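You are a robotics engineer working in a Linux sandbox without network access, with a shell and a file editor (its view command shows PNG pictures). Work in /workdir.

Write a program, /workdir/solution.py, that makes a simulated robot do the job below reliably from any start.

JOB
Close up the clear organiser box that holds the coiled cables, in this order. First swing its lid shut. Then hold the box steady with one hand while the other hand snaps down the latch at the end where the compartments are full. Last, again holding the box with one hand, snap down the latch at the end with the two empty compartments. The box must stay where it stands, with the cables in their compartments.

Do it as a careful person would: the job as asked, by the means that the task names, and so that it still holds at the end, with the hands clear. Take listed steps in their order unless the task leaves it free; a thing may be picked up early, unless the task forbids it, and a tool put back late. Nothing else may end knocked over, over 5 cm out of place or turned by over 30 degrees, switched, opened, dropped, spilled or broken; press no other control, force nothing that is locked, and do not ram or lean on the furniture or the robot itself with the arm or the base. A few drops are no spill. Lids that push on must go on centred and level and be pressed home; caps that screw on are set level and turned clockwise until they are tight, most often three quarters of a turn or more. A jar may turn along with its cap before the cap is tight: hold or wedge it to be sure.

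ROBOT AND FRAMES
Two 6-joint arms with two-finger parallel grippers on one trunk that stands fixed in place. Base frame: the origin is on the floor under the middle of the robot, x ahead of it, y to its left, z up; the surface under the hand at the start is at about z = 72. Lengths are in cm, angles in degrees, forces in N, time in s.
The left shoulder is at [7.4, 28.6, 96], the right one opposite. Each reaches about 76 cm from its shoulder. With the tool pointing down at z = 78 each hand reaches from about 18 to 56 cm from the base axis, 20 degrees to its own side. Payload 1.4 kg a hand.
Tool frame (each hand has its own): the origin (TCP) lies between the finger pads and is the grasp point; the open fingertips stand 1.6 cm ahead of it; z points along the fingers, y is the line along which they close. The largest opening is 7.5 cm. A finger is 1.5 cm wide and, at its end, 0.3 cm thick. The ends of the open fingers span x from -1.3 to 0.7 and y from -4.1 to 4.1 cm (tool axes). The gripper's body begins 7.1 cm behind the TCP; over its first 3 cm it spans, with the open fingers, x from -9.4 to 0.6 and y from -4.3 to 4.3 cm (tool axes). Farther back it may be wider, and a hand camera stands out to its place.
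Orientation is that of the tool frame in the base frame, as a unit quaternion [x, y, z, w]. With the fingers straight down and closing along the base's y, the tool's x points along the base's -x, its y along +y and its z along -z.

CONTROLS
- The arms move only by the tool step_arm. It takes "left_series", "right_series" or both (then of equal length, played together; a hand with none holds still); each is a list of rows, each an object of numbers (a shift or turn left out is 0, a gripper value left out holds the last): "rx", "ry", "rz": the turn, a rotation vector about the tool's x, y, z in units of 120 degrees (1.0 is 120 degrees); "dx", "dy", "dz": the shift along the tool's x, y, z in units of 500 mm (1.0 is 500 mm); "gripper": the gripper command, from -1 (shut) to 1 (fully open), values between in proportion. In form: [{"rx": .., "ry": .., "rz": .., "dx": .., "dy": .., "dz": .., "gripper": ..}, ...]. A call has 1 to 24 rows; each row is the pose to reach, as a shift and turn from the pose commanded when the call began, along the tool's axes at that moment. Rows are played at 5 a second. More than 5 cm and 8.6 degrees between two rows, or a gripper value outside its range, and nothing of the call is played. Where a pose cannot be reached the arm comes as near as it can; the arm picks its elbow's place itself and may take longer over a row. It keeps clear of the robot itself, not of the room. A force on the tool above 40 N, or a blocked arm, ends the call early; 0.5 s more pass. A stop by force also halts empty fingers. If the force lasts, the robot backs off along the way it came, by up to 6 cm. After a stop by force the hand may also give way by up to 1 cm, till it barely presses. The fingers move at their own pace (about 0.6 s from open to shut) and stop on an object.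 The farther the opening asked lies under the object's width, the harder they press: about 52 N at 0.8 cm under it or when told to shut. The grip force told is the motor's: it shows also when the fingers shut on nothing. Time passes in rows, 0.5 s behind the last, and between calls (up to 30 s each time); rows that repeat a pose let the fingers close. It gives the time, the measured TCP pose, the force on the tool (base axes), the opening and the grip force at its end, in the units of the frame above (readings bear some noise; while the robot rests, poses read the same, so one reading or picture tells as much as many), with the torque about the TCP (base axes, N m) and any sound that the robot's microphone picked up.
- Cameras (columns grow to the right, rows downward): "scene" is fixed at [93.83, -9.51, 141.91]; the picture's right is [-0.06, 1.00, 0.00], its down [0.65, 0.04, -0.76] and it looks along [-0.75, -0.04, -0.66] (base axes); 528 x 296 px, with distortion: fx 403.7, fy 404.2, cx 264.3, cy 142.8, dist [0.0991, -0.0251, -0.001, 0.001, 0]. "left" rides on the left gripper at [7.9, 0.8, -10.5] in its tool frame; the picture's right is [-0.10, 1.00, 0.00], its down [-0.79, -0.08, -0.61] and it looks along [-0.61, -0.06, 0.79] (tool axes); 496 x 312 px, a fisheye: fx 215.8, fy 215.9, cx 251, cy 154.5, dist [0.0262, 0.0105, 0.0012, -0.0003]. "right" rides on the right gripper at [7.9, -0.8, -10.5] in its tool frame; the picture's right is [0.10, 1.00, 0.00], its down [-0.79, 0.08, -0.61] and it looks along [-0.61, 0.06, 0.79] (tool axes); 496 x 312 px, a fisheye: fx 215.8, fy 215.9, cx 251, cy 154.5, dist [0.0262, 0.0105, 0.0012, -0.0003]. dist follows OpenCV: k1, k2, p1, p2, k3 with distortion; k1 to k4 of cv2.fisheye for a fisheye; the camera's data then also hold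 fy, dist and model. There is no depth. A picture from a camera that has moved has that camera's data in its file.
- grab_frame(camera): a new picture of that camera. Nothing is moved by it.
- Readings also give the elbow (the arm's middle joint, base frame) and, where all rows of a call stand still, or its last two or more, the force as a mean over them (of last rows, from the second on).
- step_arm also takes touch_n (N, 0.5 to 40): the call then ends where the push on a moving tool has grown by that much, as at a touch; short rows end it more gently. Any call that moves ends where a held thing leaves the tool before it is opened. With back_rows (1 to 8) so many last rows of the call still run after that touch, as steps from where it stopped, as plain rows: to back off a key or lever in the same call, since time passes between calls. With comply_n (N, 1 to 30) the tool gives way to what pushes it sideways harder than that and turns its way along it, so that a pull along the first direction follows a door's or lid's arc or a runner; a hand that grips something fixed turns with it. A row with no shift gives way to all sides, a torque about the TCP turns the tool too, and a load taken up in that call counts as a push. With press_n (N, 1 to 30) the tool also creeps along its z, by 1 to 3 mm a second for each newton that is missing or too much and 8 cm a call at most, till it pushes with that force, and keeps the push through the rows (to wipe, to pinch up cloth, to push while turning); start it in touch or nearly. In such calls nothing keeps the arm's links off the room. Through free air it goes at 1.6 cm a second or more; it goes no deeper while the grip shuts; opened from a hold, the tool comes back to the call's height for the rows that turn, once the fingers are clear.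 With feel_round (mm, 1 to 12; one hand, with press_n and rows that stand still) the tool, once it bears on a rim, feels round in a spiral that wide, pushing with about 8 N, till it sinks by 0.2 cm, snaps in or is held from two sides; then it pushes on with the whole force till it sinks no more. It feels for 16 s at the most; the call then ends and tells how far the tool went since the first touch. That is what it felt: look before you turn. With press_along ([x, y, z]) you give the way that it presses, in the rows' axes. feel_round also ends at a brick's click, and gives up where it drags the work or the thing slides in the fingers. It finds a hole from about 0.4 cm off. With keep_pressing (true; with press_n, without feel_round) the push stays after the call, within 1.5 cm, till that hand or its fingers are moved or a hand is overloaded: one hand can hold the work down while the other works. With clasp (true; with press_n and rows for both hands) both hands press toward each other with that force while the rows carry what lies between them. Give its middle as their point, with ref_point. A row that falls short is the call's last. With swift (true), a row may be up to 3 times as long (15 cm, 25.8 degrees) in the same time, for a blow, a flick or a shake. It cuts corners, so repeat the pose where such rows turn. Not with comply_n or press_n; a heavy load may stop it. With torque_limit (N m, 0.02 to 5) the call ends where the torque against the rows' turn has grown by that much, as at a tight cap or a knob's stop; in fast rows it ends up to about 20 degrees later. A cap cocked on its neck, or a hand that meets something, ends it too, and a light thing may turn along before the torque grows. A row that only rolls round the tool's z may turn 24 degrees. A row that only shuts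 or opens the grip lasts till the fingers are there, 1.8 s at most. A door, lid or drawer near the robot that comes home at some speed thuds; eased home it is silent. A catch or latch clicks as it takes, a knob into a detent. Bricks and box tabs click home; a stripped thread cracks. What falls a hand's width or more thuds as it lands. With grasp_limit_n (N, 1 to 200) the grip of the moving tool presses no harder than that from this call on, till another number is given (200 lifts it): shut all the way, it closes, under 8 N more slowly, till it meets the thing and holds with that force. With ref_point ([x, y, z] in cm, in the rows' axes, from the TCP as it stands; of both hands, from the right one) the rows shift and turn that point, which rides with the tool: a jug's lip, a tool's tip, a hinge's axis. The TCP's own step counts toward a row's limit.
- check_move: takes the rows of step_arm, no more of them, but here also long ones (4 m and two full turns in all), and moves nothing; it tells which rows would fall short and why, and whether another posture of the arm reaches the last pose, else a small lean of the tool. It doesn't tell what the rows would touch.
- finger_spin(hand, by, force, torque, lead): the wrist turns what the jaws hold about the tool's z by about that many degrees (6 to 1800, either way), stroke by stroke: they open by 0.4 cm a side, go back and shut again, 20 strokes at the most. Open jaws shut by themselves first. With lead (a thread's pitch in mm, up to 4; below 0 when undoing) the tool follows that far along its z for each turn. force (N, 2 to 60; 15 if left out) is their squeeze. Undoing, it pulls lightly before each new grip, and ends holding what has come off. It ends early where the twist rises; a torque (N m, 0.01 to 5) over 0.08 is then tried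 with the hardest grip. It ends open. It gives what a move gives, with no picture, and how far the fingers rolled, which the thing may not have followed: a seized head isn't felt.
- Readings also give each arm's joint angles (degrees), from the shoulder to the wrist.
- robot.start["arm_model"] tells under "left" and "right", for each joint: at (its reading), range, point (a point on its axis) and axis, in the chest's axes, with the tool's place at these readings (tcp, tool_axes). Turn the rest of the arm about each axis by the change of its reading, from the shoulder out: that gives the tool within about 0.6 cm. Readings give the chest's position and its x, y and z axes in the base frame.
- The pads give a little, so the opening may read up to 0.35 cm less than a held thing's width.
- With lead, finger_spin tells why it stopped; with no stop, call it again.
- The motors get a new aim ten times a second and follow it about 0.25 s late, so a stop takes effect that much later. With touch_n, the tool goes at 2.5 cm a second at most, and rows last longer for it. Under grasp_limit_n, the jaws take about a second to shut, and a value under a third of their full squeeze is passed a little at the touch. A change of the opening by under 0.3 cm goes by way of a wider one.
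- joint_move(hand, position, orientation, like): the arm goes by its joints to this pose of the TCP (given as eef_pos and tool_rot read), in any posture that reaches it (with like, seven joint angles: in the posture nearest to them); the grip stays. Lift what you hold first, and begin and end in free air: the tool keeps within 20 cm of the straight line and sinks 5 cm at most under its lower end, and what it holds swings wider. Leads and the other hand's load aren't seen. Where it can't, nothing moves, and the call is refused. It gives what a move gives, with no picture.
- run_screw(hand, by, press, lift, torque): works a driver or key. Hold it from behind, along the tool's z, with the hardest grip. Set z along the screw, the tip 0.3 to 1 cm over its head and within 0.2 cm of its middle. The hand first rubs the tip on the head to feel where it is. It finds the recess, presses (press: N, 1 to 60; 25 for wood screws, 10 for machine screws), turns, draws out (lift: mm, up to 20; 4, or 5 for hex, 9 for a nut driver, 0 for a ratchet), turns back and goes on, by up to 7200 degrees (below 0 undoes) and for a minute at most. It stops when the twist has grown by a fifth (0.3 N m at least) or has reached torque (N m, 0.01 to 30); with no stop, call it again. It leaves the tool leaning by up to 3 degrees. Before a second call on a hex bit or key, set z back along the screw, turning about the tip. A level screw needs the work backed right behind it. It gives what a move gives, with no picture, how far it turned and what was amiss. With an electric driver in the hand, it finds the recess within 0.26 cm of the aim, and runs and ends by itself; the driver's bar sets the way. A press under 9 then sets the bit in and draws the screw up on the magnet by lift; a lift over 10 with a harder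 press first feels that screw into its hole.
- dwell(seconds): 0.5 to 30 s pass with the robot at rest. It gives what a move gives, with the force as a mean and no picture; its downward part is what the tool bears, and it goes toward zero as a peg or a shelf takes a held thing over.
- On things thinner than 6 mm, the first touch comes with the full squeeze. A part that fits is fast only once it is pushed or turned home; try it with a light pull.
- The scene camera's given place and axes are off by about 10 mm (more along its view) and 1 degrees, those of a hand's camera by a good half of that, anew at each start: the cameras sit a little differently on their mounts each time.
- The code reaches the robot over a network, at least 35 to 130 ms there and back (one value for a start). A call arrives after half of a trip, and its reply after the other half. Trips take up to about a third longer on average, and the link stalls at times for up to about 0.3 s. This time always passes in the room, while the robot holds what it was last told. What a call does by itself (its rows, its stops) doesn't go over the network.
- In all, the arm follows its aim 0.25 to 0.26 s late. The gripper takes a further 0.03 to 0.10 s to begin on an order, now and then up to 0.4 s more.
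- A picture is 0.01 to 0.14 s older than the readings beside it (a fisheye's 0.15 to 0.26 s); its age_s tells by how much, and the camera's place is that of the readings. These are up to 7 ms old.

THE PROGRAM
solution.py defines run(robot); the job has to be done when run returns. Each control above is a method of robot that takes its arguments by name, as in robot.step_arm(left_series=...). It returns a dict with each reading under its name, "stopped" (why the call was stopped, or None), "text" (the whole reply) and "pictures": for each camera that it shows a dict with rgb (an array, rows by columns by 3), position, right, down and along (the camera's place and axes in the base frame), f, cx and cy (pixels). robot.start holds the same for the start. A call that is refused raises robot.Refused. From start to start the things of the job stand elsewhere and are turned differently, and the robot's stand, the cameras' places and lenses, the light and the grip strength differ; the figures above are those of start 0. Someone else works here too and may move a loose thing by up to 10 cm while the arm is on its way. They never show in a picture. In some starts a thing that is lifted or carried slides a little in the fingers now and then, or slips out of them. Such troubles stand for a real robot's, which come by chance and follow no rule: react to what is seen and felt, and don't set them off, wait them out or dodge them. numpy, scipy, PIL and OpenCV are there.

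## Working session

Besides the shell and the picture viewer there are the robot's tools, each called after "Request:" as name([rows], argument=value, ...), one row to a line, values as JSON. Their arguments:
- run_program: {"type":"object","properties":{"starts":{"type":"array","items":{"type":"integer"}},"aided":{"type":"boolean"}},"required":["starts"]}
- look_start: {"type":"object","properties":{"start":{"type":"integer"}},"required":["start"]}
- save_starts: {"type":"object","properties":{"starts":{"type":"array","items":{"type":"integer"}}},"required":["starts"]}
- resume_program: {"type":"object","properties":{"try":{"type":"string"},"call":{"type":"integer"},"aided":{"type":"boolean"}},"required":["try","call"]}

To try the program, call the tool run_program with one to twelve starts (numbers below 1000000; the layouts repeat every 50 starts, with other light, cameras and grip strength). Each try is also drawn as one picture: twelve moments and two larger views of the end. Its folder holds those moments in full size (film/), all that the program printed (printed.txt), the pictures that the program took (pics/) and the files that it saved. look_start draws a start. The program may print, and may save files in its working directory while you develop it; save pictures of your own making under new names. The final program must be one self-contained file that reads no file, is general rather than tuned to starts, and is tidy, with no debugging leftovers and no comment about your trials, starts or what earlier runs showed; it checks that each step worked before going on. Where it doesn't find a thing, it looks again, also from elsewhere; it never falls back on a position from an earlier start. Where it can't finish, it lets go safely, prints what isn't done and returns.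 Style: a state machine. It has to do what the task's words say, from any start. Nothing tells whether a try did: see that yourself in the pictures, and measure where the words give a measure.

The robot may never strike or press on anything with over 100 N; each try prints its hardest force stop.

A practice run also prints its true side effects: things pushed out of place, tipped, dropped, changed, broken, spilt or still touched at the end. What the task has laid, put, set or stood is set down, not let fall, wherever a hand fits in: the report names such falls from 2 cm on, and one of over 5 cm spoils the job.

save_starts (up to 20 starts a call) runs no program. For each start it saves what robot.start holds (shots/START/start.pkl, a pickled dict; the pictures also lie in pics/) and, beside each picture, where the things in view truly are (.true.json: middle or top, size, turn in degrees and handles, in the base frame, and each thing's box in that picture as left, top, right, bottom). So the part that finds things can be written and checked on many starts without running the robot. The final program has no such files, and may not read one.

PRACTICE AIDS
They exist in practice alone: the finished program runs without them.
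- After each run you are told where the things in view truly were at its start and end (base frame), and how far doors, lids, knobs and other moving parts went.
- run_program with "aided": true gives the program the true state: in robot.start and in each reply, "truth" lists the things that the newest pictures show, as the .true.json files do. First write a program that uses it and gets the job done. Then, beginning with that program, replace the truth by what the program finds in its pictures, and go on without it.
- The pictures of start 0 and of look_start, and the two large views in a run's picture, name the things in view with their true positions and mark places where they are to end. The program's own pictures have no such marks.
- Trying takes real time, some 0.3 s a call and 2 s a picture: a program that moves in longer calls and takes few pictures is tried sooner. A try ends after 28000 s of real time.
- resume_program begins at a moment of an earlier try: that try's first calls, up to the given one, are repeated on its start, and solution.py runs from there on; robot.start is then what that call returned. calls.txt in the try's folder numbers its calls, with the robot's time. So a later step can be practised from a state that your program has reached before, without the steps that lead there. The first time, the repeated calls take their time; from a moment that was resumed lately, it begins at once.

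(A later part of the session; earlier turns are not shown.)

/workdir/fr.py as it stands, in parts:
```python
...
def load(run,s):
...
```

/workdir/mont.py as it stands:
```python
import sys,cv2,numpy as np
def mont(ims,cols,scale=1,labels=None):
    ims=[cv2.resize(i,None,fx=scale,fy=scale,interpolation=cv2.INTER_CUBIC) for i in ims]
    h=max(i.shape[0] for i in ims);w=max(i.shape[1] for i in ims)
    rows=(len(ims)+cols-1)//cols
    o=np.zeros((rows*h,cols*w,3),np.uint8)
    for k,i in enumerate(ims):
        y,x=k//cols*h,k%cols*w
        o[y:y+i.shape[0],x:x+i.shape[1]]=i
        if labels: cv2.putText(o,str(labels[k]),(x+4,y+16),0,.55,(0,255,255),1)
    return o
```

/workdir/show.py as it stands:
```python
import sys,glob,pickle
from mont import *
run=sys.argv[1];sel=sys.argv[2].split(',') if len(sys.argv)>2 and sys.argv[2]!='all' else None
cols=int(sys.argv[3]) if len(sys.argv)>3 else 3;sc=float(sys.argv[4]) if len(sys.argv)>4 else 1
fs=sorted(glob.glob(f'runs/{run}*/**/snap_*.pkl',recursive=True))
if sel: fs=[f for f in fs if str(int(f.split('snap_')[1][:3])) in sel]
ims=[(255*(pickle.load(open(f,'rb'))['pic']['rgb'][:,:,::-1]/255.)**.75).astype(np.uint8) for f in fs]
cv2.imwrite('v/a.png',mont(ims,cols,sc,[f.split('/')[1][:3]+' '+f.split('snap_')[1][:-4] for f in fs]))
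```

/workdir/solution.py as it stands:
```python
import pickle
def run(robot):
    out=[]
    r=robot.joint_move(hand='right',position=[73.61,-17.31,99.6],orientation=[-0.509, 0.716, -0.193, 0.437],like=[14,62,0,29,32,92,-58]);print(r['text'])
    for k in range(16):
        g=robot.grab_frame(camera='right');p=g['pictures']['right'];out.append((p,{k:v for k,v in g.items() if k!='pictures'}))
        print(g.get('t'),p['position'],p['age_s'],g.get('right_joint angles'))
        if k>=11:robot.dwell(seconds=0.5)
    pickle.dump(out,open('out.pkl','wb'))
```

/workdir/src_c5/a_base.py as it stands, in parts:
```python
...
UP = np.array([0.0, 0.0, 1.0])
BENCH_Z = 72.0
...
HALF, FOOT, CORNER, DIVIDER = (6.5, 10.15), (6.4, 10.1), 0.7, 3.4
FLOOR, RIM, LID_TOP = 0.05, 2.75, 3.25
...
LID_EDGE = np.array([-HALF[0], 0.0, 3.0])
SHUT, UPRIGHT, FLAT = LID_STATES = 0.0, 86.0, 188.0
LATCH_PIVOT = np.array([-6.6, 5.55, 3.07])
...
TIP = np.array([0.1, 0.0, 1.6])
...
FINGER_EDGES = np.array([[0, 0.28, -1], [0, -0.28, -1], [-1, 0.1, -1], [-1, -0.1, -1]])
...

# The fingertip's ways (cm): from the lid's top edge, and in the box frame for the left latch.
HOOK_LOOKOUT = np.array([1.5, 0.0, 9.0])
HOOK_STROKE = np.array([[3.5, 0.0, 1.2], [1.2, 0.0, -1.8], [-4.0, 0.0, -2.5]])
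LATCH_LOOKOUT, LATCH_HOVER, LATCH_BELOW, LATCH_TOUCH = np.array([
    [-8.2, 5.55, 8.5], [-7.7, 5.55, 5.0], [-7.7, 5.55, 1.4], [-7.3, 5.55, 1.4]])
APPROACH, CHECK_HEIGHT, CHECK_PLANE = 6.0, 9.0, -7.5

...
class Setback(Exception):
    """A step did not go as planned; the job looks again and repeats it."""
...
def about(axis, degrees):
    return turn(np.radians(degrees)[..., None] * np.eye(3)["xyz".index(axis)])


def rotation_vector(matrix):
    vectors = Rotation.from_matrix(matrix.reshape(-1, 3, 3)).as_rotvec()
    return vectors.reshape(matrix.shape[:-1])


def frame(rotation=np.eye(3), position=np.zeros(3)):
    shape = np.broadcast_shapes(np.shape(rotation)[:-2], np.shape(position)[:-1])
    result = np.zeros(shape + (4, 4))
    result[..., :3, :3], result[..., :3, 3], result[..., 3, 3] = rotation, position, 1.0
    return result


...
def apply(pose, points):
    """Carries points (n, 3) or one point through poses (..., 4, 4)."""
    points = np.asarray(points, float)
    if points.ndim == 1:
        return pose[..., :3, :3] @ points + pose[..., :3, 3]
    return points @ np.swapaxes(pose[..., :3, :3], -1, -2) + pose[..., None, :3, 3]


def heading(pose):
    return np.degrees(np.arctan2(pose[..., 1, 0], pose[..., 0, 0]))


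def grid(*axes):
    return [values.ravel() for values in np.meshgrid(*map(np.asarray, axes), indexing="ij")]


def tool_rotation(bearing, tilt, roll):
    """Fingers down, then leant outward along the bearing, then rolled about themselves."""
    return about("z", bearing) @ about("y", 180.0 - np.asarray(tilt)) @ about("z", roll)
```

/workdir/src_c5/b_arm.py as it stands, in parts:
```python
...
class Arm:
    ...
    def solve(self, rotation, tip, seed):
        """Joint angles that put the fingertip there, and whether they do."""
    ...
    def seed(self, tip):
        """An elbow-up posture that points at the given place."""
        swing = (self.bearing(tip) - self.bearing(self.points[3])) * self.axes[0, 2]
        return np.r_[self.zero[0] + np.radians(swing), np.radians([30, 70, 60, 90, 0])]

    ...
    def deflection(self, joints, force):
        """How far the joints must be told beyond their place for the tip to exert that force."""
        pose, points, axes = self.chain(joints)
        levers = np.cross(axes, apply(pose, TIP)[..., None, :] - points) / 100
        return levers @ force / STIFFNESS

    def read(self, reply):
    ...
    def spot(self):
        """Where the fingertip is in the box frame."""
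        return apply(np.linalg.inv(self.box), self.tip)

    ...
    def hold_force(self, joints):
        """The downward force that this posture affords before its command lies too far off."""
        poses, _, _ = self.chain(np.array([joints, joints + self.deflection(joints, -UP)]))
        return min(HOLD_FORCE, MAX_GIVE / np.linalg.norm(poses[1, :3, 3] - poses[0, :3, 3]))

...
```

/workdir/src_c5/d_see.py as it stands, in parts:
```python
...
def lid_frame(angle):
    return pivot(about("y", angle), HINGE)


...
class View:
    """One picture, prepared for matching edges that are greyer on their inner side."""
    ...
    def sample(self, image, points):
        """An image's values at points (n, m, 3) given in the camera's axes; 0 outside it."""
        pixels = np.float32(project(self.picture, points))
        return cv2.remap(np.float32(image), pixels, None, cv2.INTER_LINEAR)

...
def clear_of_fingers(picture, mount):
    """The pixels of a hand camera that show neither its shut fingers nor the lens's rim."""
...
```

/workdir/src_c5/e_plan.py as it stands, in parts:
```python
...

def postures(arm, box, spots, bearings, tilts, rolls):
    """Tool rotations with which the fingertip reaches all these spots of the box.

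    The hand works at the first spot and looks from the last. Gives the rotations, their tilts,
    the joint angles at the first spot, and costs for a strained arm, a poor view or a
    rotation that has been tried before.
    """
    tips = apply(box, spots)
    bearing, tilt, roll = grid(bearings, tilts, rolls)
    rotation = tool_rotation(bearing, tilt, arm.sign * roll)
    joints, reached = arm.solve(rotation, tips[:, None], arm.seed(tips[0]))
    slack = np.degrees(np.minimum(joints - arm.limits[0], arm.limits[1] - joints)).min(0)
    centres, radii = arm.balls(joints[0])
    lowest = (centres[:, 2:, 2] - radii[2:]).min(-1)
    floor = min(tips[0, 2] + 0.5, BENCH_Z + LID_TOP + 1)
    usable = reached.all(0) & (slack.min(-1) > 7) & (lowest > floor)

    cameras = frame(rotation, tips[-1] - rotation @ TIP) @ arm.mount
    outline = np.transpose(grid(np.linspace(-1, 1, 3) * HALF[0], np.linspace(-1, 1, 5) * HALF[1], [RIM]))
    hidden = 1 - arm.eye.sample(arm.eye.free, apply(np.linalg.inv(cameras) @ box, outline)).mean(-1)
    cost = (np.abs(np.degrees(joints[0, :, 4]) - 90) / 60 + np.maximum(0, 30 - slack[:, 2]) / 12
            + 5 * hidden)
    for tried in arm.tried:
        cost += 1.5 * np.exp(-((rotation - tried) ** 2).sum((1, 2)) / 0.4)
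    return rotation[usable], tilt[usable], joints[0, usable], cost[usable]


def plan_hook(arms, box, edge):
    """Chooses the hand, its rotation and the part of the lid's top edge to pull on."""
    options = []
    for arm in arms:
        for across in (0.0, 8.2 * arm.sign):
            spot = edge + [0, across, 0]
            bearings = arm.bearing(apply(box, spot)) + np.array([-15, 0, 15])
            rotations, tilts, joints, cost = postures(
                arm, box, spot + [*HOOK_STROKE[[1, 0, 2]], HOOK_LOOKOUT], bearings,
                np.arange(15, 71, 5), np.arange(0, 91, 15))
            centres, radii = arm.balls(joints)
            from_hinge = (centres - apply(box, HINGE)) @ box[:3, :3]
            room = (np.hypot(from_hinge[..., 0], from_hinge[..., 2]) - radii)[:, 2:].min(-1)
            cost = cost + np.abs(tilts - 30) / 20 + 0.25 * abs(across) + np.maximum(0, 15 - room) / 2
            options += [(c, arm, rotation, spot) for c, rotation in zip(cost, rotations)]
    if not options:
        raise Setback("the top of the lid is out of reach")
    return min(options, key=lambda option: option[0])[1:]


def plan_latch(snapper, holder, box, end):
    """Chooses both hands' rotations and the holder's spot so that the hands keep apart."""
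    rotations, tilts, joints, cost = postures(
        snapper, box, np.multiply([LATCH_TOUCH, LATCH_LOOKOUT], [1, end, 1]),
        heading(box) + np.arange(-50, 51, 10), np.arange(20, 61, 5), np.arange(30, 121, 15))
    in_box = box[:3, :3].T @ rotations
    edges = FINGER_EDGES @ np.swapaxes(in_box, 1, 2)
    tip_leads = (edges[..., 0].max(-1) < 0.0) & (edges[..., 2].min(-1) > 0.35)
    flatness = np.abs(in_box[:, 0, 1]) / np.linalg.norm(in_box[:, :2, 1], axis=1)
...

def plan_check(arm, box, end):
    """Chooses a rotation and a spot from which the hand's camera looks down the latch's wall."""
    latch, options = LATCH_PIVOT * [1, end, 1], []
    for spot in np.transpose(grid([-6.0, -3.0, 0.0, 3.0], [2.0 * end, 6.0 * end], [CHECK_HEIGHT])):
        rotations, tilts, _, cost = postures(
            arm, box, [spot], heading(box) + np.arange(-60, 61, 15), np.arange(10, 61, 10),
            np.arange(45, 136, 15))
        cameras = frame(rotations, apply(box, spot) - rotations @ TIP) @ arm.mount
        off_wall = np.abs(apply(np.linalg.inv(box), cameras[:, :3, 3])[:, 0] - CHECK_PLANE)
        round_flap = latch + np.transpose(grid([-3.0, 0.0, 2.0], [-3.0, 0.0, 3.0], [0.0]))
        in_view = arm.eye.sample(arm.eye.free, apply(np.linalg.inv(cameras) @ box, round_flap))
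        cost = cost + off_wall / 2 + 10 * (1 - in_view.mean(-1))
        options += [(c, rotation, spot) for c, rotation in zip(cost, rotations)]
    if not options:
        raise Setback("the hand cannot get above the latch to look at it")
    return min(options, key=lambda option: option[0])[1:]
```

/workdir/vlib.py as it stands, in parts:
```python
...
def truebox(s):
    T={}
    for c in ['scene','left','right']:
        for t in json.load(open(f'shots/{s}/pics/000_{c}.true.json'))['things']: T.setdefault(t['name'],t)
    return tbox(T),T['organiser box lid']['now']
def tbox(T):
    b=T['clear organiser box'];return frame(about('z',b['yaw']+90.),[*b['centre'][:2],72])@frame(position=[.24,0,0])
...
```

```bash
cd /workdir; cat plan_test.py; ls shots | sort -n | tr '\n' ' '; python - <<'E'
from vlib import *
for s in range(40):
    try:
        b,l=truebox(s);print((s,*b[:2,3].round().astype(int).tolist(),round(heading(b))),end=' ')
    except Exception as e:print(s,'-',end=' ')
E
python show.py 020_start1/ 8,13,18 3 1.3; ls runs/020_start1/snap* | head -0
```

```text
from vlib import *
for f in('b_arm','e_plan'): exec(open(f'src/{f}.py').read())
import multiprocessing as mp
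np.set_printoptions(precision=1)
def desc(R,box):
    z=R[:,2];b=np.degrees(np.arctan2(z[1],z[0]));t=np.degrees(np.arccos(-z[2]));r=np.degrees(rotation_vector(tool_rotation(b,t,0.).T@R)[2])
    return f'b{b-heading(box):3.0f} t{t:2.0f} r{r:3.0f}'
def one(s,shift=(0,0,0)):
    st=pickle.load(open(f'shots/{s}/start.pkl','rb'));R=types.SimpleNamespace(start=st)
    L,Rr=Arm(R,'left'),Arm(R,'right');box,_=truebox(s);t0=time.time();box[:3,3]+=shift
    for a in(L,Rr):p=st['pictures'][a.side];a.eye=View(p,free=clear_of_fingers(p,a.mount))
    o=f'{s} {box[:2,3]} {heading(box):.0f} '
    try:a,r,spot=plan_hook([L,Rr],box,apply(lid_frame(UPRIGHT),LID_EDGE));o+=f'{a.side[0]} {desc(r,box)} {spot[1]:.0f}'
    except Setback as e:o+=str(e)
    for sn,ho,e in((L,Rr,1),(Rr,L,-1)):
        try:r1,r2,hold=plan_latch(sn,ho,box,e);o+=f' | {desc(r1,box)} / {desc(r2,box)} {hold[:2]} F{ho.hold_force(ho.solve(r2,apply(box,hold),ho.seed(apply(box,hold)))[0]):.0f}'
        except Setback as e_:o+=str(e_)
        try:
            r,sp=plan_check(sn,box,e);c=apply(np.linalg.inv(box)@frame(r,apply(box,sp)-r@TIP)@sn.mount,np.zeros(3));o+=f' chk {c[0]:.1f}'
        except Setback as e_:o+=str(e_)
    return o+' %.1f'%(time.time()-t0)
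if __name__=='__main__':
    with mp.Pool(2) as p:
        for r in p.imap(one,map(int,sys.argv[1:])):print(r)
0 1 2 3 4 5 6 7 8 9 10 11 12 13 14 15 16 17 18 19 20 21 22 23 24 25 26 27 28 29 30 31 32 33 34 35 36 37 38 39 (0, 47, -15, -15) (1, 48, 16, -15) (2, 59, 3, -15) (3, 54, 2, -15) (4, 51, 6, -15) (5, 46, 11, -15) (6, 49, 7, -15) (7, 41, 9, -15) (8, 46, 11, -15) (9, 46, -10, -15) (10, 53, -4, -15) (11, 50, 7, -15) (12, 45, 12, -15) (13, 48, -7, -15) (14, 54, -4, 30) (15, 55, 0, 30) (16, 62, 1, -15) (17, 61, -4, -15) (18, 54, -9, -15) (19, 68, -4, -15) (20, 62, 0, -15) (21, 56, 1, -15) (22, 49, 8, -15) (23, 54, -1, -15) (24, 60, -3, -15) (25, 57, -5, -15) (26, 56, 1, -15) (27, 49, -7, -15) (28, 50, 6, -15) (29, 59, -2, -15) (30, 59, 4, -15) (31, 44, 6, -15) (32, 49, 15, -15) (33, 51, -4, -15) (34, 46, -10, -15) (35, 52, 5, -15) (36, 56, 1, -15) (37, 60, 4, -15) (38, 50, -12, -15) (39, 52, -3, -15) Traceback (most recent call last):
  File "/workdir/show.py", line 8, in <module>
    cv2.imwrite('v/a.png',mont(ims,cols,sc,[f.split('/')[1][:3]+' '+f.split('snap_')[1][:-4] for f in fs]))
                          ~~~~^^^^^^^^^^^^^^^^^^^^^^^^^^^^^^^^^^^^^^^^^^^^^^^^^^^^^^^^^^^^^^^^^^^^^^^^^^^^
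  File "/workdir/mont.py", line 4, in mont
    h=max(i.shape[0] for i in ims);w=max(i.shape[1] for i in ims)
ValueError: max() iterable argument is empty
```

```bash
cd /workdir; sed -i 's#runs/{run}\*/\*\*/snap#runs/{run}/snap#' show.py; python show.py 020_start1 8,13,18,7,22,23 3 1.3
```

```text
(no output)
```

View /workdir/v/a.png

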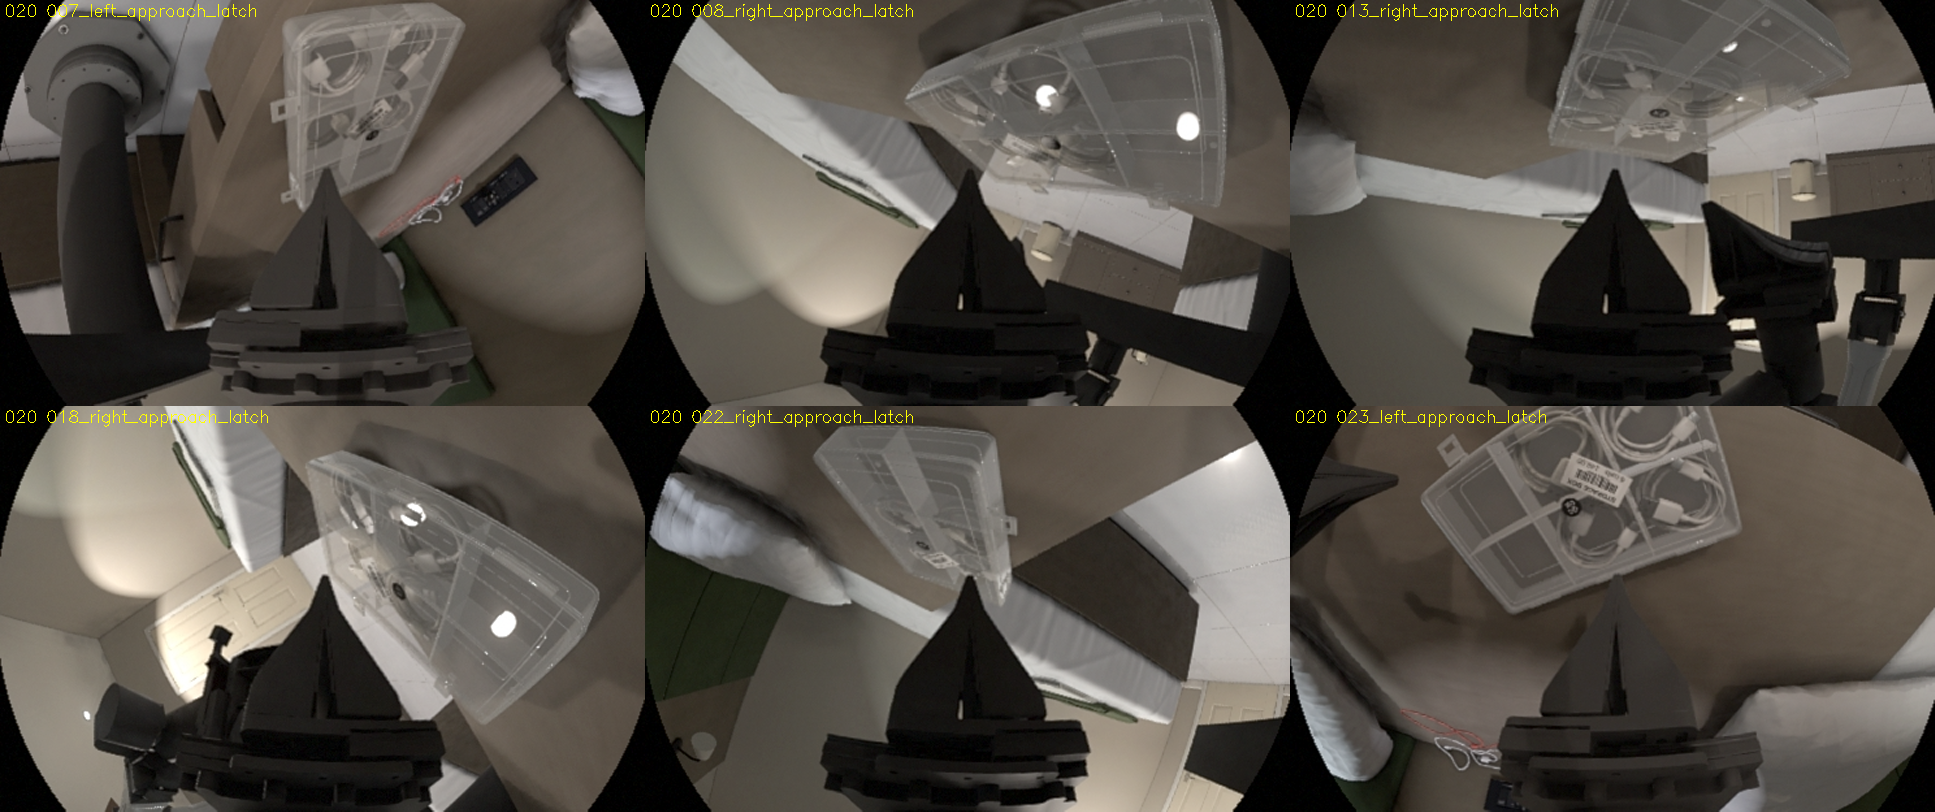

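```bash
cd /workdir; python - <<'E'
import re
p='src/e_plan.py';s=open(p).read()
a=s.index('def postures');b=s.index('def plan_hook')
s=s[:a]+'''def postures(arm, box, spots, bearings, tilts, rolls):
    """Tool rotations with which the fingertip reaches all these spots of the box.

    The hand works at the first spot and looks from the last. Gives the rotations, their tilts,
    the joint angles at the first spot, and costs for a strained arm, a poor view or a
    rotation that has been tried before.
    """
    tips = apply(box, spots)
    bearing, tilt, roll = grid(bearings, tilts, rolls)
    rotation = tool_rotation(bearing, tilt, roll)
    joints, reached = arm.solve(rotation, tips[:, None], arm.seed(tips[0]))
    slack = np.degrees(np.minimum(joints - arm.limits[0], arm.limits[1] - joints)).min((0, 2))
    elbow = np.degrees(joints[..., 2])
    centres, radii = arm.balls(joints[0])
    lowest = (centres[:, 2:, 2] - radii[2:]).min(-1)
    floor = min(tips[0, 2] + 0.5, BENCH_Z + LID_TOP + 1)
    usable = reached.all(0) & (slack > 7) & (elbow.min(0) > LEAST_BEND) & (lowest > floor)

    cameras = np.linalg.inv(box) @ frame(rotation, tips[-1] - rotation @ TIP) @ arm.mount
    outline = np.transpose(grid(np.linspace(-1, 1, 3) * HALF[0], np.linspace(-1, 1, 5) * HALF[1], [RIM]))
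    hidden = 1 - arm.eye.sample(arm.eye.free, apply(np.linalg.inv(cameras), outline)).mean(-1)
    steepness = cameras[:, 2, 3] / np.linalg.norm(cameras[:, :3, 3], axis=1)
    cost = (np.abs(np.degrees(joints[0, :, 4]) - 90) / 60 + 5 * hidden
            + 8 * np.maximum(0, 0.75 - steepness)
            + np.maximum(0, np.abs(elbow - 105).max(0) - 40) / 12)
    for tried in arm.tried:
        cost += np.exp(-((rotation - tried) ** 2).sum((1, 2)) / 0.2)
    return rotation[usable], tilt[usable], joints[0, usable], cost[usable]


'''+s[b:]
s=s.replace("np.arange(15, 71, 5), np.arange(0, 91, 15))","np.arange(15, 71, 5), arm.sign * np.arange(0, 91, 15))")
a=s.index('def plan_latch');b=s.index('def plan_check')
s=s[:a]+'''def snapping_postures(arm, box, end):
    """The best postures in which the fingertip's flat meets the flap: rotations, joints, costs."""
    rotations, tilts, joints, cost = postures(
        arm, box, np.multiply([LATCH_TOUCH, LATCH_LOOKOUT], [1, end, 1]),
        heading(box) + np.arange(-50, 51, 10), np.arange(20, 61, 5),
        np.outer([1, -1], np.arange(45, 121, 15)).ravel())
    in_box = box[:3, :3].T @ rotations
    edges = FINGER_EDGES @ np.swapaxes(in_box, 1, 2)
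    tip_leads = (edges[..., 0].max(-1) < 0.0) & (edges[..., 2].min(-1) > 0.35)
    flatness = np.abs(in_box[:, 0, 1]) / np.linalg.norm(in_box[:, :2, 1], axis=1)
    cost = cost + np.abs(tilts - 30) / 20 + 3 * (1 - flatness)
    best = [i for i in np.argsort(cost) if tip_leads[i]][:150]
    return rotations[best], joints[best], cost[best]


def holding_postures(arm, box, end):
    """Ways to press on the lid: spot, rotation, the balls round the arm, and cost.

    A hold that is out of line with the push lets the box turn, so it counts for less.
    """
    for x, y in zip(*grid([-1.0, 1.5, 4.0], [LATCH_PIVOT[1], 3.0, 0.0])):
        hold = np.array([x, y * end, LID_TOP])
        bearings = arm.bearing(apply(box, hold)) - arm.sign * np.arange(-15, 46, 15)
        for rotation, _, joints, cost in zip(*postures(
                arm, box, [hold, hold + APPROACH * UP], bearings, np.arange(5, 61, 5),
                arm.sign * np.array([0, 35, 70, 100]))):
            force = arm.hold_force(joints)
            grip = force / np.hypot(1, (LATCH_PIVOT[1] - y) / 7)
            loaded = joints + arm.deflection(joints, -force * UP)
            balls = arm.balls(np.array([joints, loaded]))[0].reshape(-1, 3)
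            yield hold, rotation, balls, cost / 2 + 2 * (10 / grip) ** 2


def plan_latch(arms, box, end):
    """Shares out snapping and holding between the hands so that they keep apart."""
    options = []
    for snapper, holder in (arms, arms[::-1]):
        rotations, joints, costs = snapping_postures(snapper, box, end)
        if not len(costs):
            continue
        centres, radii = snapper.balls(joints)
        for hold, rotation, balls, strain in holding_postures(holder, box, end):
            apart = cdist(centres.reshape(-1, 3), balls).reshape(len(costs), len(radii), -1)
            gap = (apart - radii[:, None] - np.tile(radii, 2)).min((1, 2))
            total = np.where(gap > 1.5, costs + strain + np.maximum(0, 5 - gap) / 2, np.inf)
            options.append((total.min(), snapper, rotations[total.argmin()], rotation, hold))
    best = min(options, key=lambda option: option[0], default=[np.inf])
    if best[0] == np.inf:
        raise Setback("the two hands do not fit at the latch")
    return best[1:]


'''+s[b:]
s=s.replace("            np.arange(45, 136, 15))","            np.outer([1, -1], np.arange(45, 136, 15)).ravel())")
open(p,'w').write(s)
p='src/a_base.py';s=open(p).read()
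s=s.replace("HOOK_LOOKOUT = np.array([1.5, 0.0, 9.0])","HOOK_LOOKOUT = np.array([-3.0, 0.0, 8.0])")
s=s.replace("APPROACH, CHECK_HEIGHT, CHECK_PLANE = 6.0,","APPROACH, CHECK_HEIGHT, CHECK_PLANE = 9.0,")
s=s.replace("# The fingertip's ways","# With a straighter elbow than this (degrees) the readings of pose and force are unreliable.\nLEAST_BEND = 48.0\n\n# The fingertip's ways")
open(p,'w').write(s)
E
cat > plan_test.py <<'E'
from vlib import *
for f in('b_arm','e_plan'): exec(open(f'src/{f}.py').read())
import multiprocessing as mp
np.set_printoptions(precision=1)
def desc(a,R,box,spot):
    z=R[:,2];b=np.degrees(np.arctan2(z[1],z[0]));t=np.degrees(np.arccos(-z[2]));r=np.degrees(rotation_vector(tool_rotation(b,t,0.).T@R)[2])
    j=a.solve(R,apply(box,spot),a.seed(apply(box,spot)))[0]
    return f'{a.side[0].upper()} b{b-heading(box):.0f} t{t:.0f} r{r:.0f} e{np.degrees(j[2]):.0f}',j
def one(s,shift=(0,0,0)):
    if ',' in s: x,y,h=map(float,s.split(','));box=frame(about('z',h),[x,y,72]);s0=0
    else: box,_=truebox(s);s0=s
    st=pickle.load(open(f'shots/{s0}/start.pkl','rb'));R=types.SimpleNamespace(start=st)
    L,Rr=Arm(R,'left'),Arm(R,'right');t0=time.time()
    for a in(L,Rr):p=st['pictures'][a.side];a.eye=View(p,free=clear_of_fingers(p,a.mount))
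    o=f'{s} {box[0,3]:.0f},{box[1,3]:.0f},{heading(box):.0f} '
    try:a,r,spot=plan_hook([L,Rr],box,apply(lid_frame(UPRIGHT),LID_EDGE));o+=f'{desc(a,r,box,spot+HOOK_STROKE[0])[0]} v{spot[1]:.0f}'
    except Setback as e:o+=str(e)
    for e in(1,-1):
        try:
            sn,r1,r2,hold=plan_latch([L,Rr],box,e);ho=L if sn is Rr else Rr
            d1,j1=desc(sn,r1,box,LATCH_TOUCH*[1,e,1]);d2,j2=desc(ho,r2,box,hold)
            c1,ra=sn.balls(j1);c2,_=ho.balls(j2);gap=(cdist(c1,c2)-ra-ra[:,None]).min()
            F=ho.hold_force(j2)
            o+=f' | {d1} / {d2} ({hold[0]:.0f},{hold[1]*e:.0f}) F{F:.0f} g{F/np.hypot(1,(5.55-hold[1]*e)/7):.0f} gap{gap:.0f}'
            r,sp=plan_check(sn,box,e);c=apply(np.linalg.inv(box)@frame(r,apply(box,sp)-r@TIP)@sn.mount,np.zeros(3));o+=f' c{c[0]:.1f}'
        except Setback as e_:o+=' | '+str(e_)
    return o+' %.0fs'%(time.time()-t0)
if __name__=='__main__':
    with mp.Pool(2) as p:
        for r in p.imap(one,sys.argv[1:]):print(r)
E
export OMP_NUM_THREADS=1 OPENBLAS_NUM_THREADS=1; python plan_test.py 0 1 3 7 9 14 15 16 17 18 19 31 37 38
```

```text
0 47,-15,-15 R b31 t30 r-90 e92 v0 | L b-30 t30 r-105 e105 / R b34 t10 r-0 e80 (2,0) F14 g11 gap6 c-7.2 | L b-30 t35 r60 e72 / R b71 t5 r0 e76 (4,6) F14 g14 gap6 c-7.1 16s
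1 48,16,-15 L b-3 t30 r90 e86 v0 | R b50 t55 r-75 e67 / L b-26 t10 r35 e76 (4,6) F14 g14 gap8 c-7.6 | R b30 t30 r-90 e70 / L b-48 t15 r0 e75 (4,0) F14 g11 gap7 c-7.2 15s
3 54,2,-15 R b45 t45 r-90 e68 v0 | L b-30 t30 r-105 e109 / R b50 t30 r-0 e64 (-1,0) F9 g7 gap5 c-7.4 | L b-30 t30 r-120 e109 / R b57 t30 r0 e65 (4,6) F10 g10 gap5 c-7.0 15s
7 41,9,-15 R b57 t30 r-90 e74 v0 | L b-30 t30 r-105 e147 / R b49 t20 r-0 e70 (-1,0) F13 g10 gap5 c-7.5 | R b20 t30 r-105 e100 / L b-49 t5 r35 e77 (4,3) F14 g13 gap6 c-7.3 17s
9 46,-10,-15 R b38 t30 r-90 e91 v0 | L b-30 t30 r-105 e118 / R b26 t10 r0 e77 (2,0) F14 g11 gap5 c-7.3 | L b-30 t30 r60 e87 / R b63 t5 r0 e74 (4,6) F14 g14 gap6 c-6.6 17s
14 54,-4,30 L b-60 t40 r90 e65 v0 | R b10 t30 r120 e118 / L b-106 t35 r0 e73 (2,6) F11 g11 gap6 c-6.9 | R b30 t30 r105 e95 / L b-95 t35 r70 e67 (2,3) F7 g7 gap5 c-7.4 13s
15 55,0,30 L b-56 t40 r90 e69 v0 | R b0 t30 r105 e110 / L b-85 t30 r0 e71 (4,6) F10 g10 gap7 c-6.9 | R b30 t30 r105 e90 / L b-47 t30 r0 e65 (-1,0) F10 g8 gap5 c-7.4 14s
16 62,1,-15 R b41 t55 r-90 e49 v0 | L b-30 t30 r-105 e82 / R b91 t55 r-70 e64 (-1,3) F6 g6 gap5 c-7.3 | L b-30 t30 r-120 e83 / R b83 t45 r-70 e63 (4,6) F7 g7 gap5 c-8.3 12s
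17 61,-4,-15 R b37 t50 r-90 e60 v0 | L b-30 t30 r-105 e81 / R b86 t45 r-70 e64 (2,3) F7 g6 gap5 c-7.7 | L b-30 t35 r-120 e84 / R b80 t45 r0 e67 (2,6) F9 g9 gap6 c-7.7 12s
18 54,-9,-15 R b50 t30 r-90 e63 v0 | L b-30 t30 r-105 e99 / R b40 t20 r0 e71 (-1,0) F13 g10 gap4 c-7.1 | L b-40 t30 r-120 e86 / R b62 t20 r-0 e64 (4,6) F13 g13 gap5 c-7.8 14smultiprocessing.pool.RemoteTraceback: 
"""
Traceback (most recent call last):
  File "/workdir/plan_test.py", line 25, in one
    r,sp=plan_check(sn,box,e);c=apply(np.linalg.inv(box)@frame(r,apply(box,sp)-r@TIP)@sn.mount,np.zeros(3));o+=f' c{c[0]:.1f}'
         ~~~~~~~~~~^^^^^^^^^^
  File "<string>", line 117, in plan_check
  File "<string>", line 93, in sample
cv2.error: OpenCV(4.12.0) /io/opencv/modules/imgproc/src/imgwarp.cpp:1703: error: (-215:Assertion failed) !_map1.empty() in function 'remap'

"""

The above exception was the direct cause of the following exception:

Traceback (most recent call last):
  File "/workdir/plan_test.py", line 30, in <module>
    for r in p.imap(one,sys.argv[1:]):print(r)
             ~~~~~~^^^^^^^^^^^^^^^^^^
cv2.error: OpenCV(4.12.0) /io/opencv/modules/imgproc/src/imgwarp.cpp:1703: error: (-215:Assertion failed) !_map1.empty() in function 'remap'
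```

```bash
cd /workdir; cat > t25.py <<'E'
from vlib import *
import re
rows=[]
for f in sorted(sum((glob.glob(f'runs/{r}*/log.txt') for r in sys.argv[1:]),[])):
    for l in open(f):
        m=re.search(r'see (\d+) (\w+) q ([\d.]+) lid (-?\d+).*vs true \[([^\]]*)\] skew \[([^\]]*)\] tilt (\d+)',l)
        if m and abs(int(m[4]))<10:
            g=glob.glob(f[:-7]+'snap_%03d*'%int(m[1]))[0];d=pickle.load(open(g,'rb'));c=d['cam']
            cam=(np.linalg.inv(tbox(d['truth']))@d['pose'][c]@d['mount'][c])[:3,3]
            rows.append((cam[2]/np.linalg.norm(cam),float(m[3]),np.linalg.norm(cam),np.hypot(*np.array(m[5].split(),float)[:2])))
R=np.array(rows)
for lo in np.arange(.4,1,.05):
    r=R[(R[:,0]>=lo)&(R[:,0]<lo+.05)]
    if len(r):print('%.2f'%lo,len(r),'q',np.percentile(r[:,1],[0,50,100]),'dist',r[:,2].mean().round(),'xy err',np.percentile(r[:,3],[50,100]))
E
python t25.py 016 017 018 019 020
```

```text
0.40 5 q [0.33 0.38 0.4 ] dist 24.0 xy err [0.67 1.91]
0.45 19 q [0.26 0.35 0.39] dist 25.0 xy err [0.81 5.3 ]
0.50 19 q [0.34 0.38 0.43] dist 25.0 xy err [0.48 1.63]
0.55 29 q [0.3  0.39 0.44] dist 25.0 xy err [0.48 2.87]
0.60 11 q [0.24 0.38 0.46] dist 25.0 xy err [0.29 6.39]
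0.65 14 q [0.23 0.37 0.42] dist 23.0 xy err [0.64 1.85]
0.70 11 q [0.28 0.41 0.45] dist 23.0 xy err [0.74 4.3 ]
0.75 18 q [0.33 0.42 0.48] dist 24.0 xy err [0.59 1.19]
0.80 9 q [0.36 0.46 0.57] dist 24.0 xy err [0.58 1.22]
0.85 6 q [0.37 0.46 0.48] dist 22.0 xy err [0.47 0.81]
0.90 2 q [0.41 0.46 0.52] dist 23.0 xy err [0.41 0.59]
0.95 4 q [0.47 0.48 0.49] dist 21.0 xy err [1.43 1.49]
```

```bash
cd /workdir; python - <<'E'
p='src/e_plan.py';s=open(p).read()
s=s.replace("8 * np.maximum(0, 0.75 - steepness)","3 * np.maximum(0, 0.85 - steepness)")
s=s.replace("np.abs(elbow - 105).max(0) - 40) / 12","np.abs(elbow - 103).max(0) - 43) / 10")
s=s.replace("cost / 2 + 2 * (10 / grip) ** 2","cost / 2 + 3 * (10 / grip) ** 2")
s=s.replace("""        cameras = frame(rotations, apply(box, spot) - rotations @ TIP) @ arm.mount
        off_wall""","""        if not len(cost):
            continue
        cameras = frame(rotations, apply(box, spot) - rotations @ TIP) @ arm.mount
        off_wall""")
open(p,'w').write(s)
E
export OMP_NUM_THREADS=1 OPENBLAS_NUM_THREADS=1; python plan_test.py 0 1 3 7 9 14 15 16 17 18 19 31 37 38
```

```text
0 47,-15,-15 R b31 t30 r-90 e92 v0 | L b-30 t30 r-105 e105 / R b35 t15 r0 e74 (4,3) F14 g13 gap6 c-7.8 | L b-30 t30 r75 e67 / R b56 t5 r0 e74 (4,6) F14 g14 gap6 c-7.3 14s
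1 48,16,-15 L b-3 t30 r90 e86 v0 | R b50 t50 r-75 e61 / L b-11 t10 r35 e74 (4,6) F14 g14 gap8 c-7.2 | R b40 t35 r-75 e82 / L b-52 t5 r35 e69 (4,3) F14 g13 gap6 c-7.2 13s
3 54,2,-15 R b60 t40 r-90 e61 v0 | L b-30 t30 r-105 e109 / R b50 t30 r-0 e64 (-1,0) F9 g7 gap5 c-7.4 | L b-30 t30 r-120 e109 / R b87 t35 r0 e60 (4,6) F10 g10 gap7 c-6.7 13s
7 41,9,-15 R b57 t30 r-90 e74 v0 | R b30 t35 r-75 e66 / L b-53 t5 r0 e78 (4,6) F14 g14 gap6 c-8.1 | R b40 t30 r-75 e110 / L b-19 t5 r35 e70 (4,3) F14 g13 gap6 c-7.3 16s
9 46,-10,-15 R b38 t30 r-90 e91 v0 | L b-30 t30 r-105 e118 / R b42 t15 r0 e70 (4,3) F14 g13 gap6 c-7.3 | L b10 t30 r-60 e88 / R b48 t5 r0 e73 (4,6) F14 g14 gap5 c-6.6 15s
14 54,-4,30 L b-60 t40 r90 e65 v0 | R b10 t30 r120 e118 / L b-61 t25 r-0 e68 (2,6) F11 g11 gap4 c-7.1 | R b30 t30 r105 e95 / L b-112 t40 r35 e59 (-1,3) F8 g7 gap5 c-7.4 12s
15 55,0,30 L b-71 t35 r90 e61 v0 | R b0 t30 r105 e110 / L b-85 t25 r-0 e62 (4,6) F11 g11 gap7 c-7.9 | R b30 t30 r105 e90 / L b-47 t30 r0 e65 (-1,0) F10 g8 gap5 c-7.4 11s
16 62,1,-15 R b41 t60 r-90 e58 v0 | L b-30 t30 r-105 e82 / R b91 t50 r-70 e59 (-1,3) F6 g6 gap4 c-7.3 | L b-30 t30 r-120 e83 / R b86 t45 r0 e58 (-1,6) F9 g9 gap4 c-6.5 10s
17 61,-4,-15 R b37 t50 r-90 e60 v0 | L b-30 t30 r-105 e81 / R b86 t45 r-70 e64 (2,3) F7 g6 gap5 c-7.5 | L b-30 t35 r-120 e84 / R b80 t45 r0 e67 (2,6) F9 g9 gap6 c-7.7 12s
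18 54,-9,-15 R b50 t30 r-90 e63 v0 | L b-30 t30 r-105 e99 / R b40 t20 r0 e71 (-1,0) F13 g10 gap4 c-7.4 | L b-10 t35 r-90 e92 / R b77 t25 r-0 e68 (4,6) F13 g13 gap7 c-7.2 13s
19 68,-4,-15 R b29 t55 r-90 e57 v-8 | L b-30 t35 r-105 e61 / R b86 t60 r-70 e58 (-1,3) F6 g5 gap5 c-6.5 | L b-30 t35 r-120 e59 / R b65 t45 r0 e58 (-1,6) F7 g7 gap4 c-7.8 9s
31 44,6,-15 R b54 t30 r-90 e71 v0 | L b-30 t30 r-105 e140 / R b45 t20 r-0 e71 (-1,0) F13 g10 gap4 c-7.3 | L b-20 t30 r-105 e139 / R b52 t15 r-0 e69 (4,6) F14 g14 gap6 c-6.8 14s
37 60,4,-15 L b-25 t50 r90 e59 v0 | L b-30 t30 r-105 e94 / R b95 t45 r-70 e56 (-1,3) F7 g6 gap4 c-7.4 | L b-30 t30 r-120 e96 / R b89 t45 r0 e65 (-1,6) F9 g9 gap4 c-8.0 9s
38 50,-12,-15 R b33 t30 r-90 e80 v0 | L b-30 t30 r-105 e103 / R b36 t15 r0 e75 (2,0) F14 g11 gap6 c-7.5 | L b0 t30 r-75 e77 / R b44 t10 r0 e68 (4,6) F14 g14 gap5 c-7.3 11s
```

```bash
cd /workdir; grep -l "press_n" *.py src_old/* src_c4/* runs/*/solution.py 2>/dev/null; grep -n "press_n" ex*.py src_old/* | cut -c1-260; grep -rh "blocked" runs/*/log.txt runs/*/printed.txt | cut -c1-260 | sort | uniq -c | head
```

```text
ex3.py
runs/005_start0/solution.py
ex3.py:23:    rep=robot.step_arm(left_series=[{}]*8,press_n=15,press_along=list(d.cmd['left'][:3,:3].T@[0,0,-1.]),keep_pressing=True);d.upd(rep);print(rep['text']);st()
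      1       step_arm 100.7 stopped in row 2 (left hand): the arm was blocked (hand on something outside); the commanded pose is now the measured one []
      1       step_arm 20.8 stopped in row 3 (right hand): the arm was blocked (hand on something outside); the commanded pose is now the measured one []
      1       step_arm 242.2 stopped in row 2 (left hand): the arm was blocked (hand on something outside); the commanded pose is now the measured one []
      1       step_arm 37.9 stopped in row 2 (right hand): the arm was blocked (hand on something outside); the commanded pose is now the measured one []
      1       step_arm 53.8 stopped in row 3 (right hand): the arm was blocked (hand on something outside); the commanded pose is now the measured one []
      1       step_arm 74.3 stopped in row 3 (left hand): the arm was blocked (hand on something outside); the commanded pose is now the measured one []
      1     step_arm 112.2 stopped in row 1 (left hand): the arm was blocked (hand on something outside); the commanded pose is now the measured one []
      1     step_arm 140.7 stopped in row 2 (left hand): the arm was blocked (hand on something outside); the commanded pose is now the measured one []
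      1     step_arm 166.9 stopped in row 2 (left hand): the arm was blocked (hand on something outside); the commanded pose is now the measured one []
      1     step_arm 191.8 stopped in row 1 (left hand): the arm was blocked (hand on something outside); the commanded pose is now the measured one []
```

```bash
cd /workdir; cat ex3.py | cut -c1-260; grep -v "^left_\(mom\|elb\|tool\|fing\|grip\)\|^right_\|^chest" runs/005_start0/printed.txt | cut -c1-330 | head -60
```

```text
def run(robot):
    d=Dev(robot)
    b=d.truth['clear organiser box'];l=d.truth['organiser box lid']
    c=np.array(b['centre']);c[2]=72
    az=b['yaw']+90
    Rb=Rot.from_euler('z',az,degrees=True).as_matrix()
    def W(x,y,z): return c+Rb@np.array([x,y,z])
    def tip(R,p): return pose(R,p-R@np.array([-.3,0,1.6]))
    def st(): 
        T=d.truth
        print('   ',[T[n].get('now') for n in T if 'organiser' in n and 'now' in T[n]],T['clear organiser box']['centre'],T['clear organiser box']['yaw'],'tips',[np.round(Rb.T@((d.meas(h)@[-.3,0,1.6,1])[:3]-c),2) for h in('left','right')])
    h='right'
    R=tool(az+15,30)
    d.move(h,tip(R,W(10,0,21)),g=-1)
    d.move(h,tip(R,W(10,0,13.)))
    d.move(h,tip(R,W(4,0,13.)),step=.7,hold=5);st()
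    R=tool(az,40)
    d.move(h,tip(R,W(-7.3,-5.55,8)));st()
    RL=tool(az-15,25)
    d.move('left',tip(RL,W(-1,5,8)),g=-1);st()
    d.snap('left','hov')
    d.move('left',tip(RL,W(-1,5,1)),step=.5,touch_n=5);st()
    rep=robot.step_arm(left_series=[{}]*8,press_n=15,press_along=list(d.cmd['left'][:3,:3].T@[0,0,-1.]),keep_pressing=True);d.upd(rep);print(rep['text']);st()
    d.snap(h,'a');d.snap('left','a');d.snap('scene','a')
    for u,z in [(-7.4,4),(-7.4,3),(-7.4,2.5),(-7.4,2),(-7.4,1.5),(-7.1,1.5),(-6.8,1.5),(-6.5,1.5),(-6.2,1.5),(-5.9,1.5),(-5.6,1.5),(-5.3,1.5),(-5,1.5)]:
        d.move(h,tip(R,W(u,-5.55,z)),hold=2);st()
        if (u,z) in[(-7.4,4),(-7.4,1.5),(-6.2,1.5),(-5,1.5)]: d.snap(h,'p');d.snap('left','p')
    d.move(h,tip(R,W(-9,-5.55,2)));st();d.snap(h,'e')
    d.move(h,tip(R,W(-9,-5.55,7)));st();d.snap(h,'e')
    d.snap('scene','z')
move right t 2.6 cmd [ 55.5  -17.69  94.24] err [-0.09 -0.19  0.38] rot [0.1 0.1 0.4] F [-5.7, -2.0, -2.1] w 0.0 stop None []
move right t 4.0 cmd [ 55.5  -17.69  86.24] err [ 0.25 -0.08  0.67] rot [ 0.4 -0.5  0.3] F [-0.8, -0.1, 1.2] w 0.0 stop None []
move right t 7.5 cmd [ 49.7  -16.14  86.24] err [-0.04 -0.18 -0.44] rot [-0.3  0.9  0.3] F [4.6, 1.0, -0.3] w 0.0 stop None ['heard: thud']
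    [-0.0] [46.9, -15.1, 73.3] -105.0 tips [array([-24.21,  13.85,  28.36]), array([ 3.99, -0.2 , 12.55])]
move right t 9.3 cmd [ 37.2  -18.25  81.03] err [-0.05 -0.22 -0.37] rot [-0.3  0.8  0.4] F [3.3, 1.2, -1.8] w 0.0 stop None []
    [-0.0] [46.9, -15.1, 73.3] -105.0 tips [array([-24.22,  13.85,  28.36]), array([-7.3 , -5.78,  7.61])]
move left t 12.3 cmd [46.41 -9.54 81.32] err [-0.26  0.08  0.5 ] rot [-0.2  0.1 -0.1] F [-5.9, 6.1, 0.5] w 0.04 stop None []
    [-0.0] [46.9, -15.1, 73.3] -105.0 tips [array([-1.27,  5.  ,  8.5 ]), array([-7.31, -5.78,  7.61])]
move left t 14.2 cmd [46.41 -9.54 74.32] err [-0.02 -0.23  5.85] rot [-0.6 -0.3 -0. ] F [0.9, -0.5, -0.5] w 0.04 stop stopped in row 6 (left hand): the force on the tool changed by as much as was asked; the commanded pose now lies on the row's line, as far along as the tool got ["stopped in row 6 (left hand): the force on the to
t: 14.2
left_eef_pos: [46.39, -9.77, 80.17]
left_wrist_force: [0.9, -0.5, -0.5]
left_joint angles: [45.3, 63.1, 0.0, 50.1, 41.8, 96.2, 13.9]
left joints allow a turn about the tool's z of: [20.0, -100.0]
stopped in row 6 (left hand): the force on the tool changed by as much as was asked; the commanded pose now lies on the row's line, as far along as the tool got
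    [-0.0, 88.0, 88.0] [46.9, -15.1, 73.3] -105.0 tips [array([-0.95,  4.76,  6.86]), array([-7.3 , -5.82,  7.58])]
t: 16.4
left_eef_pos: [46.79, -10.25, 77.48]
left_wrist_force: [-2.5, 1.7, 4.8]
left_mean force: [-0.61, 0.3, 3.59]
left_still pressing with: 15
left_joint angles: [45.4, 65.2, 0.0, 52.6, 35.7, 96.2, 14.0]
left joints allow a turn about the tool's z of: [10.0, -100.0]
    [-0.0, 88.0, 88.0] [47.0, -15.2, 73.3] -105.0 tips [array([-0.4 ,  4.38,  4.19]), array([-7.3 , -5.82,  7.58])]
move right t 18.2 cmd [ 37.1  -18.22  77.03] err [ 0.02 -0.19 -0.02] rot [-0.1  0.4  0.4] F [0.0, -0.7, 2.0] w 0.0 stop None []
    [-0.0, 88.0, 88.0] [47.5, -15.7, 73.3] -106.0 tips [array([0.22, 3.98, 4.16]), array([-7.34, -5.72,  3.97])]
move right t 19.7 cmd [ 37.1  -18.22  76.03] err [ 0.04 -0.2  -0.05] rot [-0.1  0.6  0.4] F [0.8, -0.1, 1.4] w 0.0 stop None []
    [-0.0, 88.0, 65.0] [47.5, -15.8, 73.3] -106.0 tips [array([0.23, 3.98, 4.15]), array([-7.32, -5.73,  2.94])]
move right t 20.9 cmd [ 37.1  -18.22  75.53] err [ 0.03 -0.17 -0.07] rot [-0.1  0.6  0.4] F [-0.6, -0.5, 3.0] w 0.0 stop None []
    [-0.0, 88.0, 52.7] [47.5, -15.8, 73.3] -106.0 tips [array([0.23, 3.97, 4.15]), array([-7.34, -5.7 ,  2.42])]
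move right t 22.1 cmd [ 37.1  -18.22  75.03] err [ 0.08 -0.17 -0.04] rot [-0.1  0.4  0.3] F [0.2, 0.8, 2.4] w 0.0 stop None []
    [-0.0, 88.0, 38.2] [47.5, -15.8, 73.3] -106.0 tips [array([0.24, 3.96, 4.15]), array([-7.29, -5.69,  1.95])]
move right t 23.4 cmd [ 37.1  -18.22  74.53] err [-0.02 -0.24 -0.12] rot [-0.2  0.6  0.3] F [0.2, 0.0, 2.1] w 0.0 stop None []
    [-0.0, 88.0, 31.1] [47.5, -15.8, 73.3] -106.0 tips [array([0.26, 3.96, 4.15]), array([-7.37, -5.79,  1.37])]
move right t 24.8 cmd [ 37.39 -18.3   74.53] err [-0.29 -0.26 -0.15] rot [-0.3  0.7  0.2] F [-1.5, -0.7, 2.0] w 0.0 stop None []
    [-0.0, 88.0, 31.1] [47.5, -15.8, 73.3] -106.0 tips [array([0.27, 3.95, 4.15]), array([-7.32, -5.88,  1.33])]
move right t 26.0 cmd [ 37.68 -18.38  74.53] err [-0.37 -0.23 -0.28] rot [-0.4  0.7  0.3] F [-2.1, 0.1, 2.4] w 0.0 stop None []
    [-0.0, 88.0, 31.1] [47.6, -15.8, 73.3] -106.0 tips [array([0.28, 3.95, 4.15]), array([-7.11, -5.88,  1.2 ])]
move right t 27.2 cmd [ 37.97 -18.45  74.53] err [-0.41 -0.23 -0.25] rot [-0.3  0.7  0.2] F [-2.5, -1.9, 1.1] w 0.0 stop None []
    [-0.0, 88.0, 27.5] [47.6, -15.8, 73.3] -106.0 tips [array([0.29, 3.94, 4.15]), array([-6.85, -5.88,  1.23])]
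move right t 28.4 cmd [ 38.26 -18.53  74.53] err [-0.39 -0.24 -0.37] rot [-0.5  0.7  0.1] F [-2.8, -0.5, 2.5] w 0.0 stop None ['heard: click']
    [-0.0, 88.0, 15.8] [47.6, -15.8, 73.3] -106.0 tips [array([0.3 , 3.94, 4.15]), array([-6.52, -5.89,  1.11])]
move right t 29.9 cmd [ 38.55 -18.61  74.53] err [-0.53 -0.26 -0.38] rot [-0.5  1.   0.2] F [-2.9, -1.2, 3.2] w 0.0 stop None []
    [-0.0, 87.9, 15.9] [47.7, -15.9, 73.3] -105.0 tips [array([0.42, 3.9 , 4.17]), array([-6.36, -5.95,  1.1 ])]
move right t 31.1 cmd [ 38.84 -18.69  74.53] err [-0.65 -0.3  -0.38] rot [-0.6  1.2  0.3] F [-3.7, 1.0, 2.2] w 0.0 stop None []
    [-0.0, 87.9, 15.8] [47.8, -15.9, 73.3] -105.0 tips [array([0.52, 3.85, 4.16]), array([-6.17, -6.02,  1.1 ])]
move right t 32.3 cmd [ 39.13 -18.76  74.53] err [-0.62 -0.41 -0.38] rot [-0.8  1.2  0.2] F [-3.3, -0.5, 2.8] w 0.0 stop None []
    [-0.0, 87.9, 15.7] [48.1, -16.0, 73.3] -104.0 tips [array([0.66, 3.81, 4.16]), array([-5.81, -6.12,  1.1 ])]
move right t 33.5 cmd [ 39.42 -18.84  74.53] err [-0.82 -0.38 -0.39] rot [-0.8  1.5  0.3] F [-4.3, -0.6, 2.8] w 0.0 stop None []
    [-0.0, 87.9, 15.6] [48.2, -16.0, 73.3] -104.0 tips [array([0.71, 3.8 , 4.16]), array([-5.71, -6.14,  1.08])]
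move right t 35.0 cmd [ 35.55 -17.81  75.03] err [-0.18 -0.23 -0.46] rot [-0.4  1.2  0.6] F [2.3, 0.8, -2.0] w 0.0 stop None []
    [-0.0, 87.9, 16.0] [48.2, -16.0, 73.3] -104.0 tips [array([0.71, 3.8 , 4.16]), array([-9.14, -5.82,  1.51])]
move right t 36.3 cmd [ 35.55 -17.81  80.03] err [-0.48 -0.37 -0.76] rot [-0.6  1.6  0.7] F [0.5, -1.2, -3.0] w 0.0 stop None []
    [-0.0, 87.9, 16.0] [48.2, -16.0, 73.3] -104.0 tips [array([0.74, 3.81, 4.17]), array([-9.4 , -6.04,  6.21])]
```

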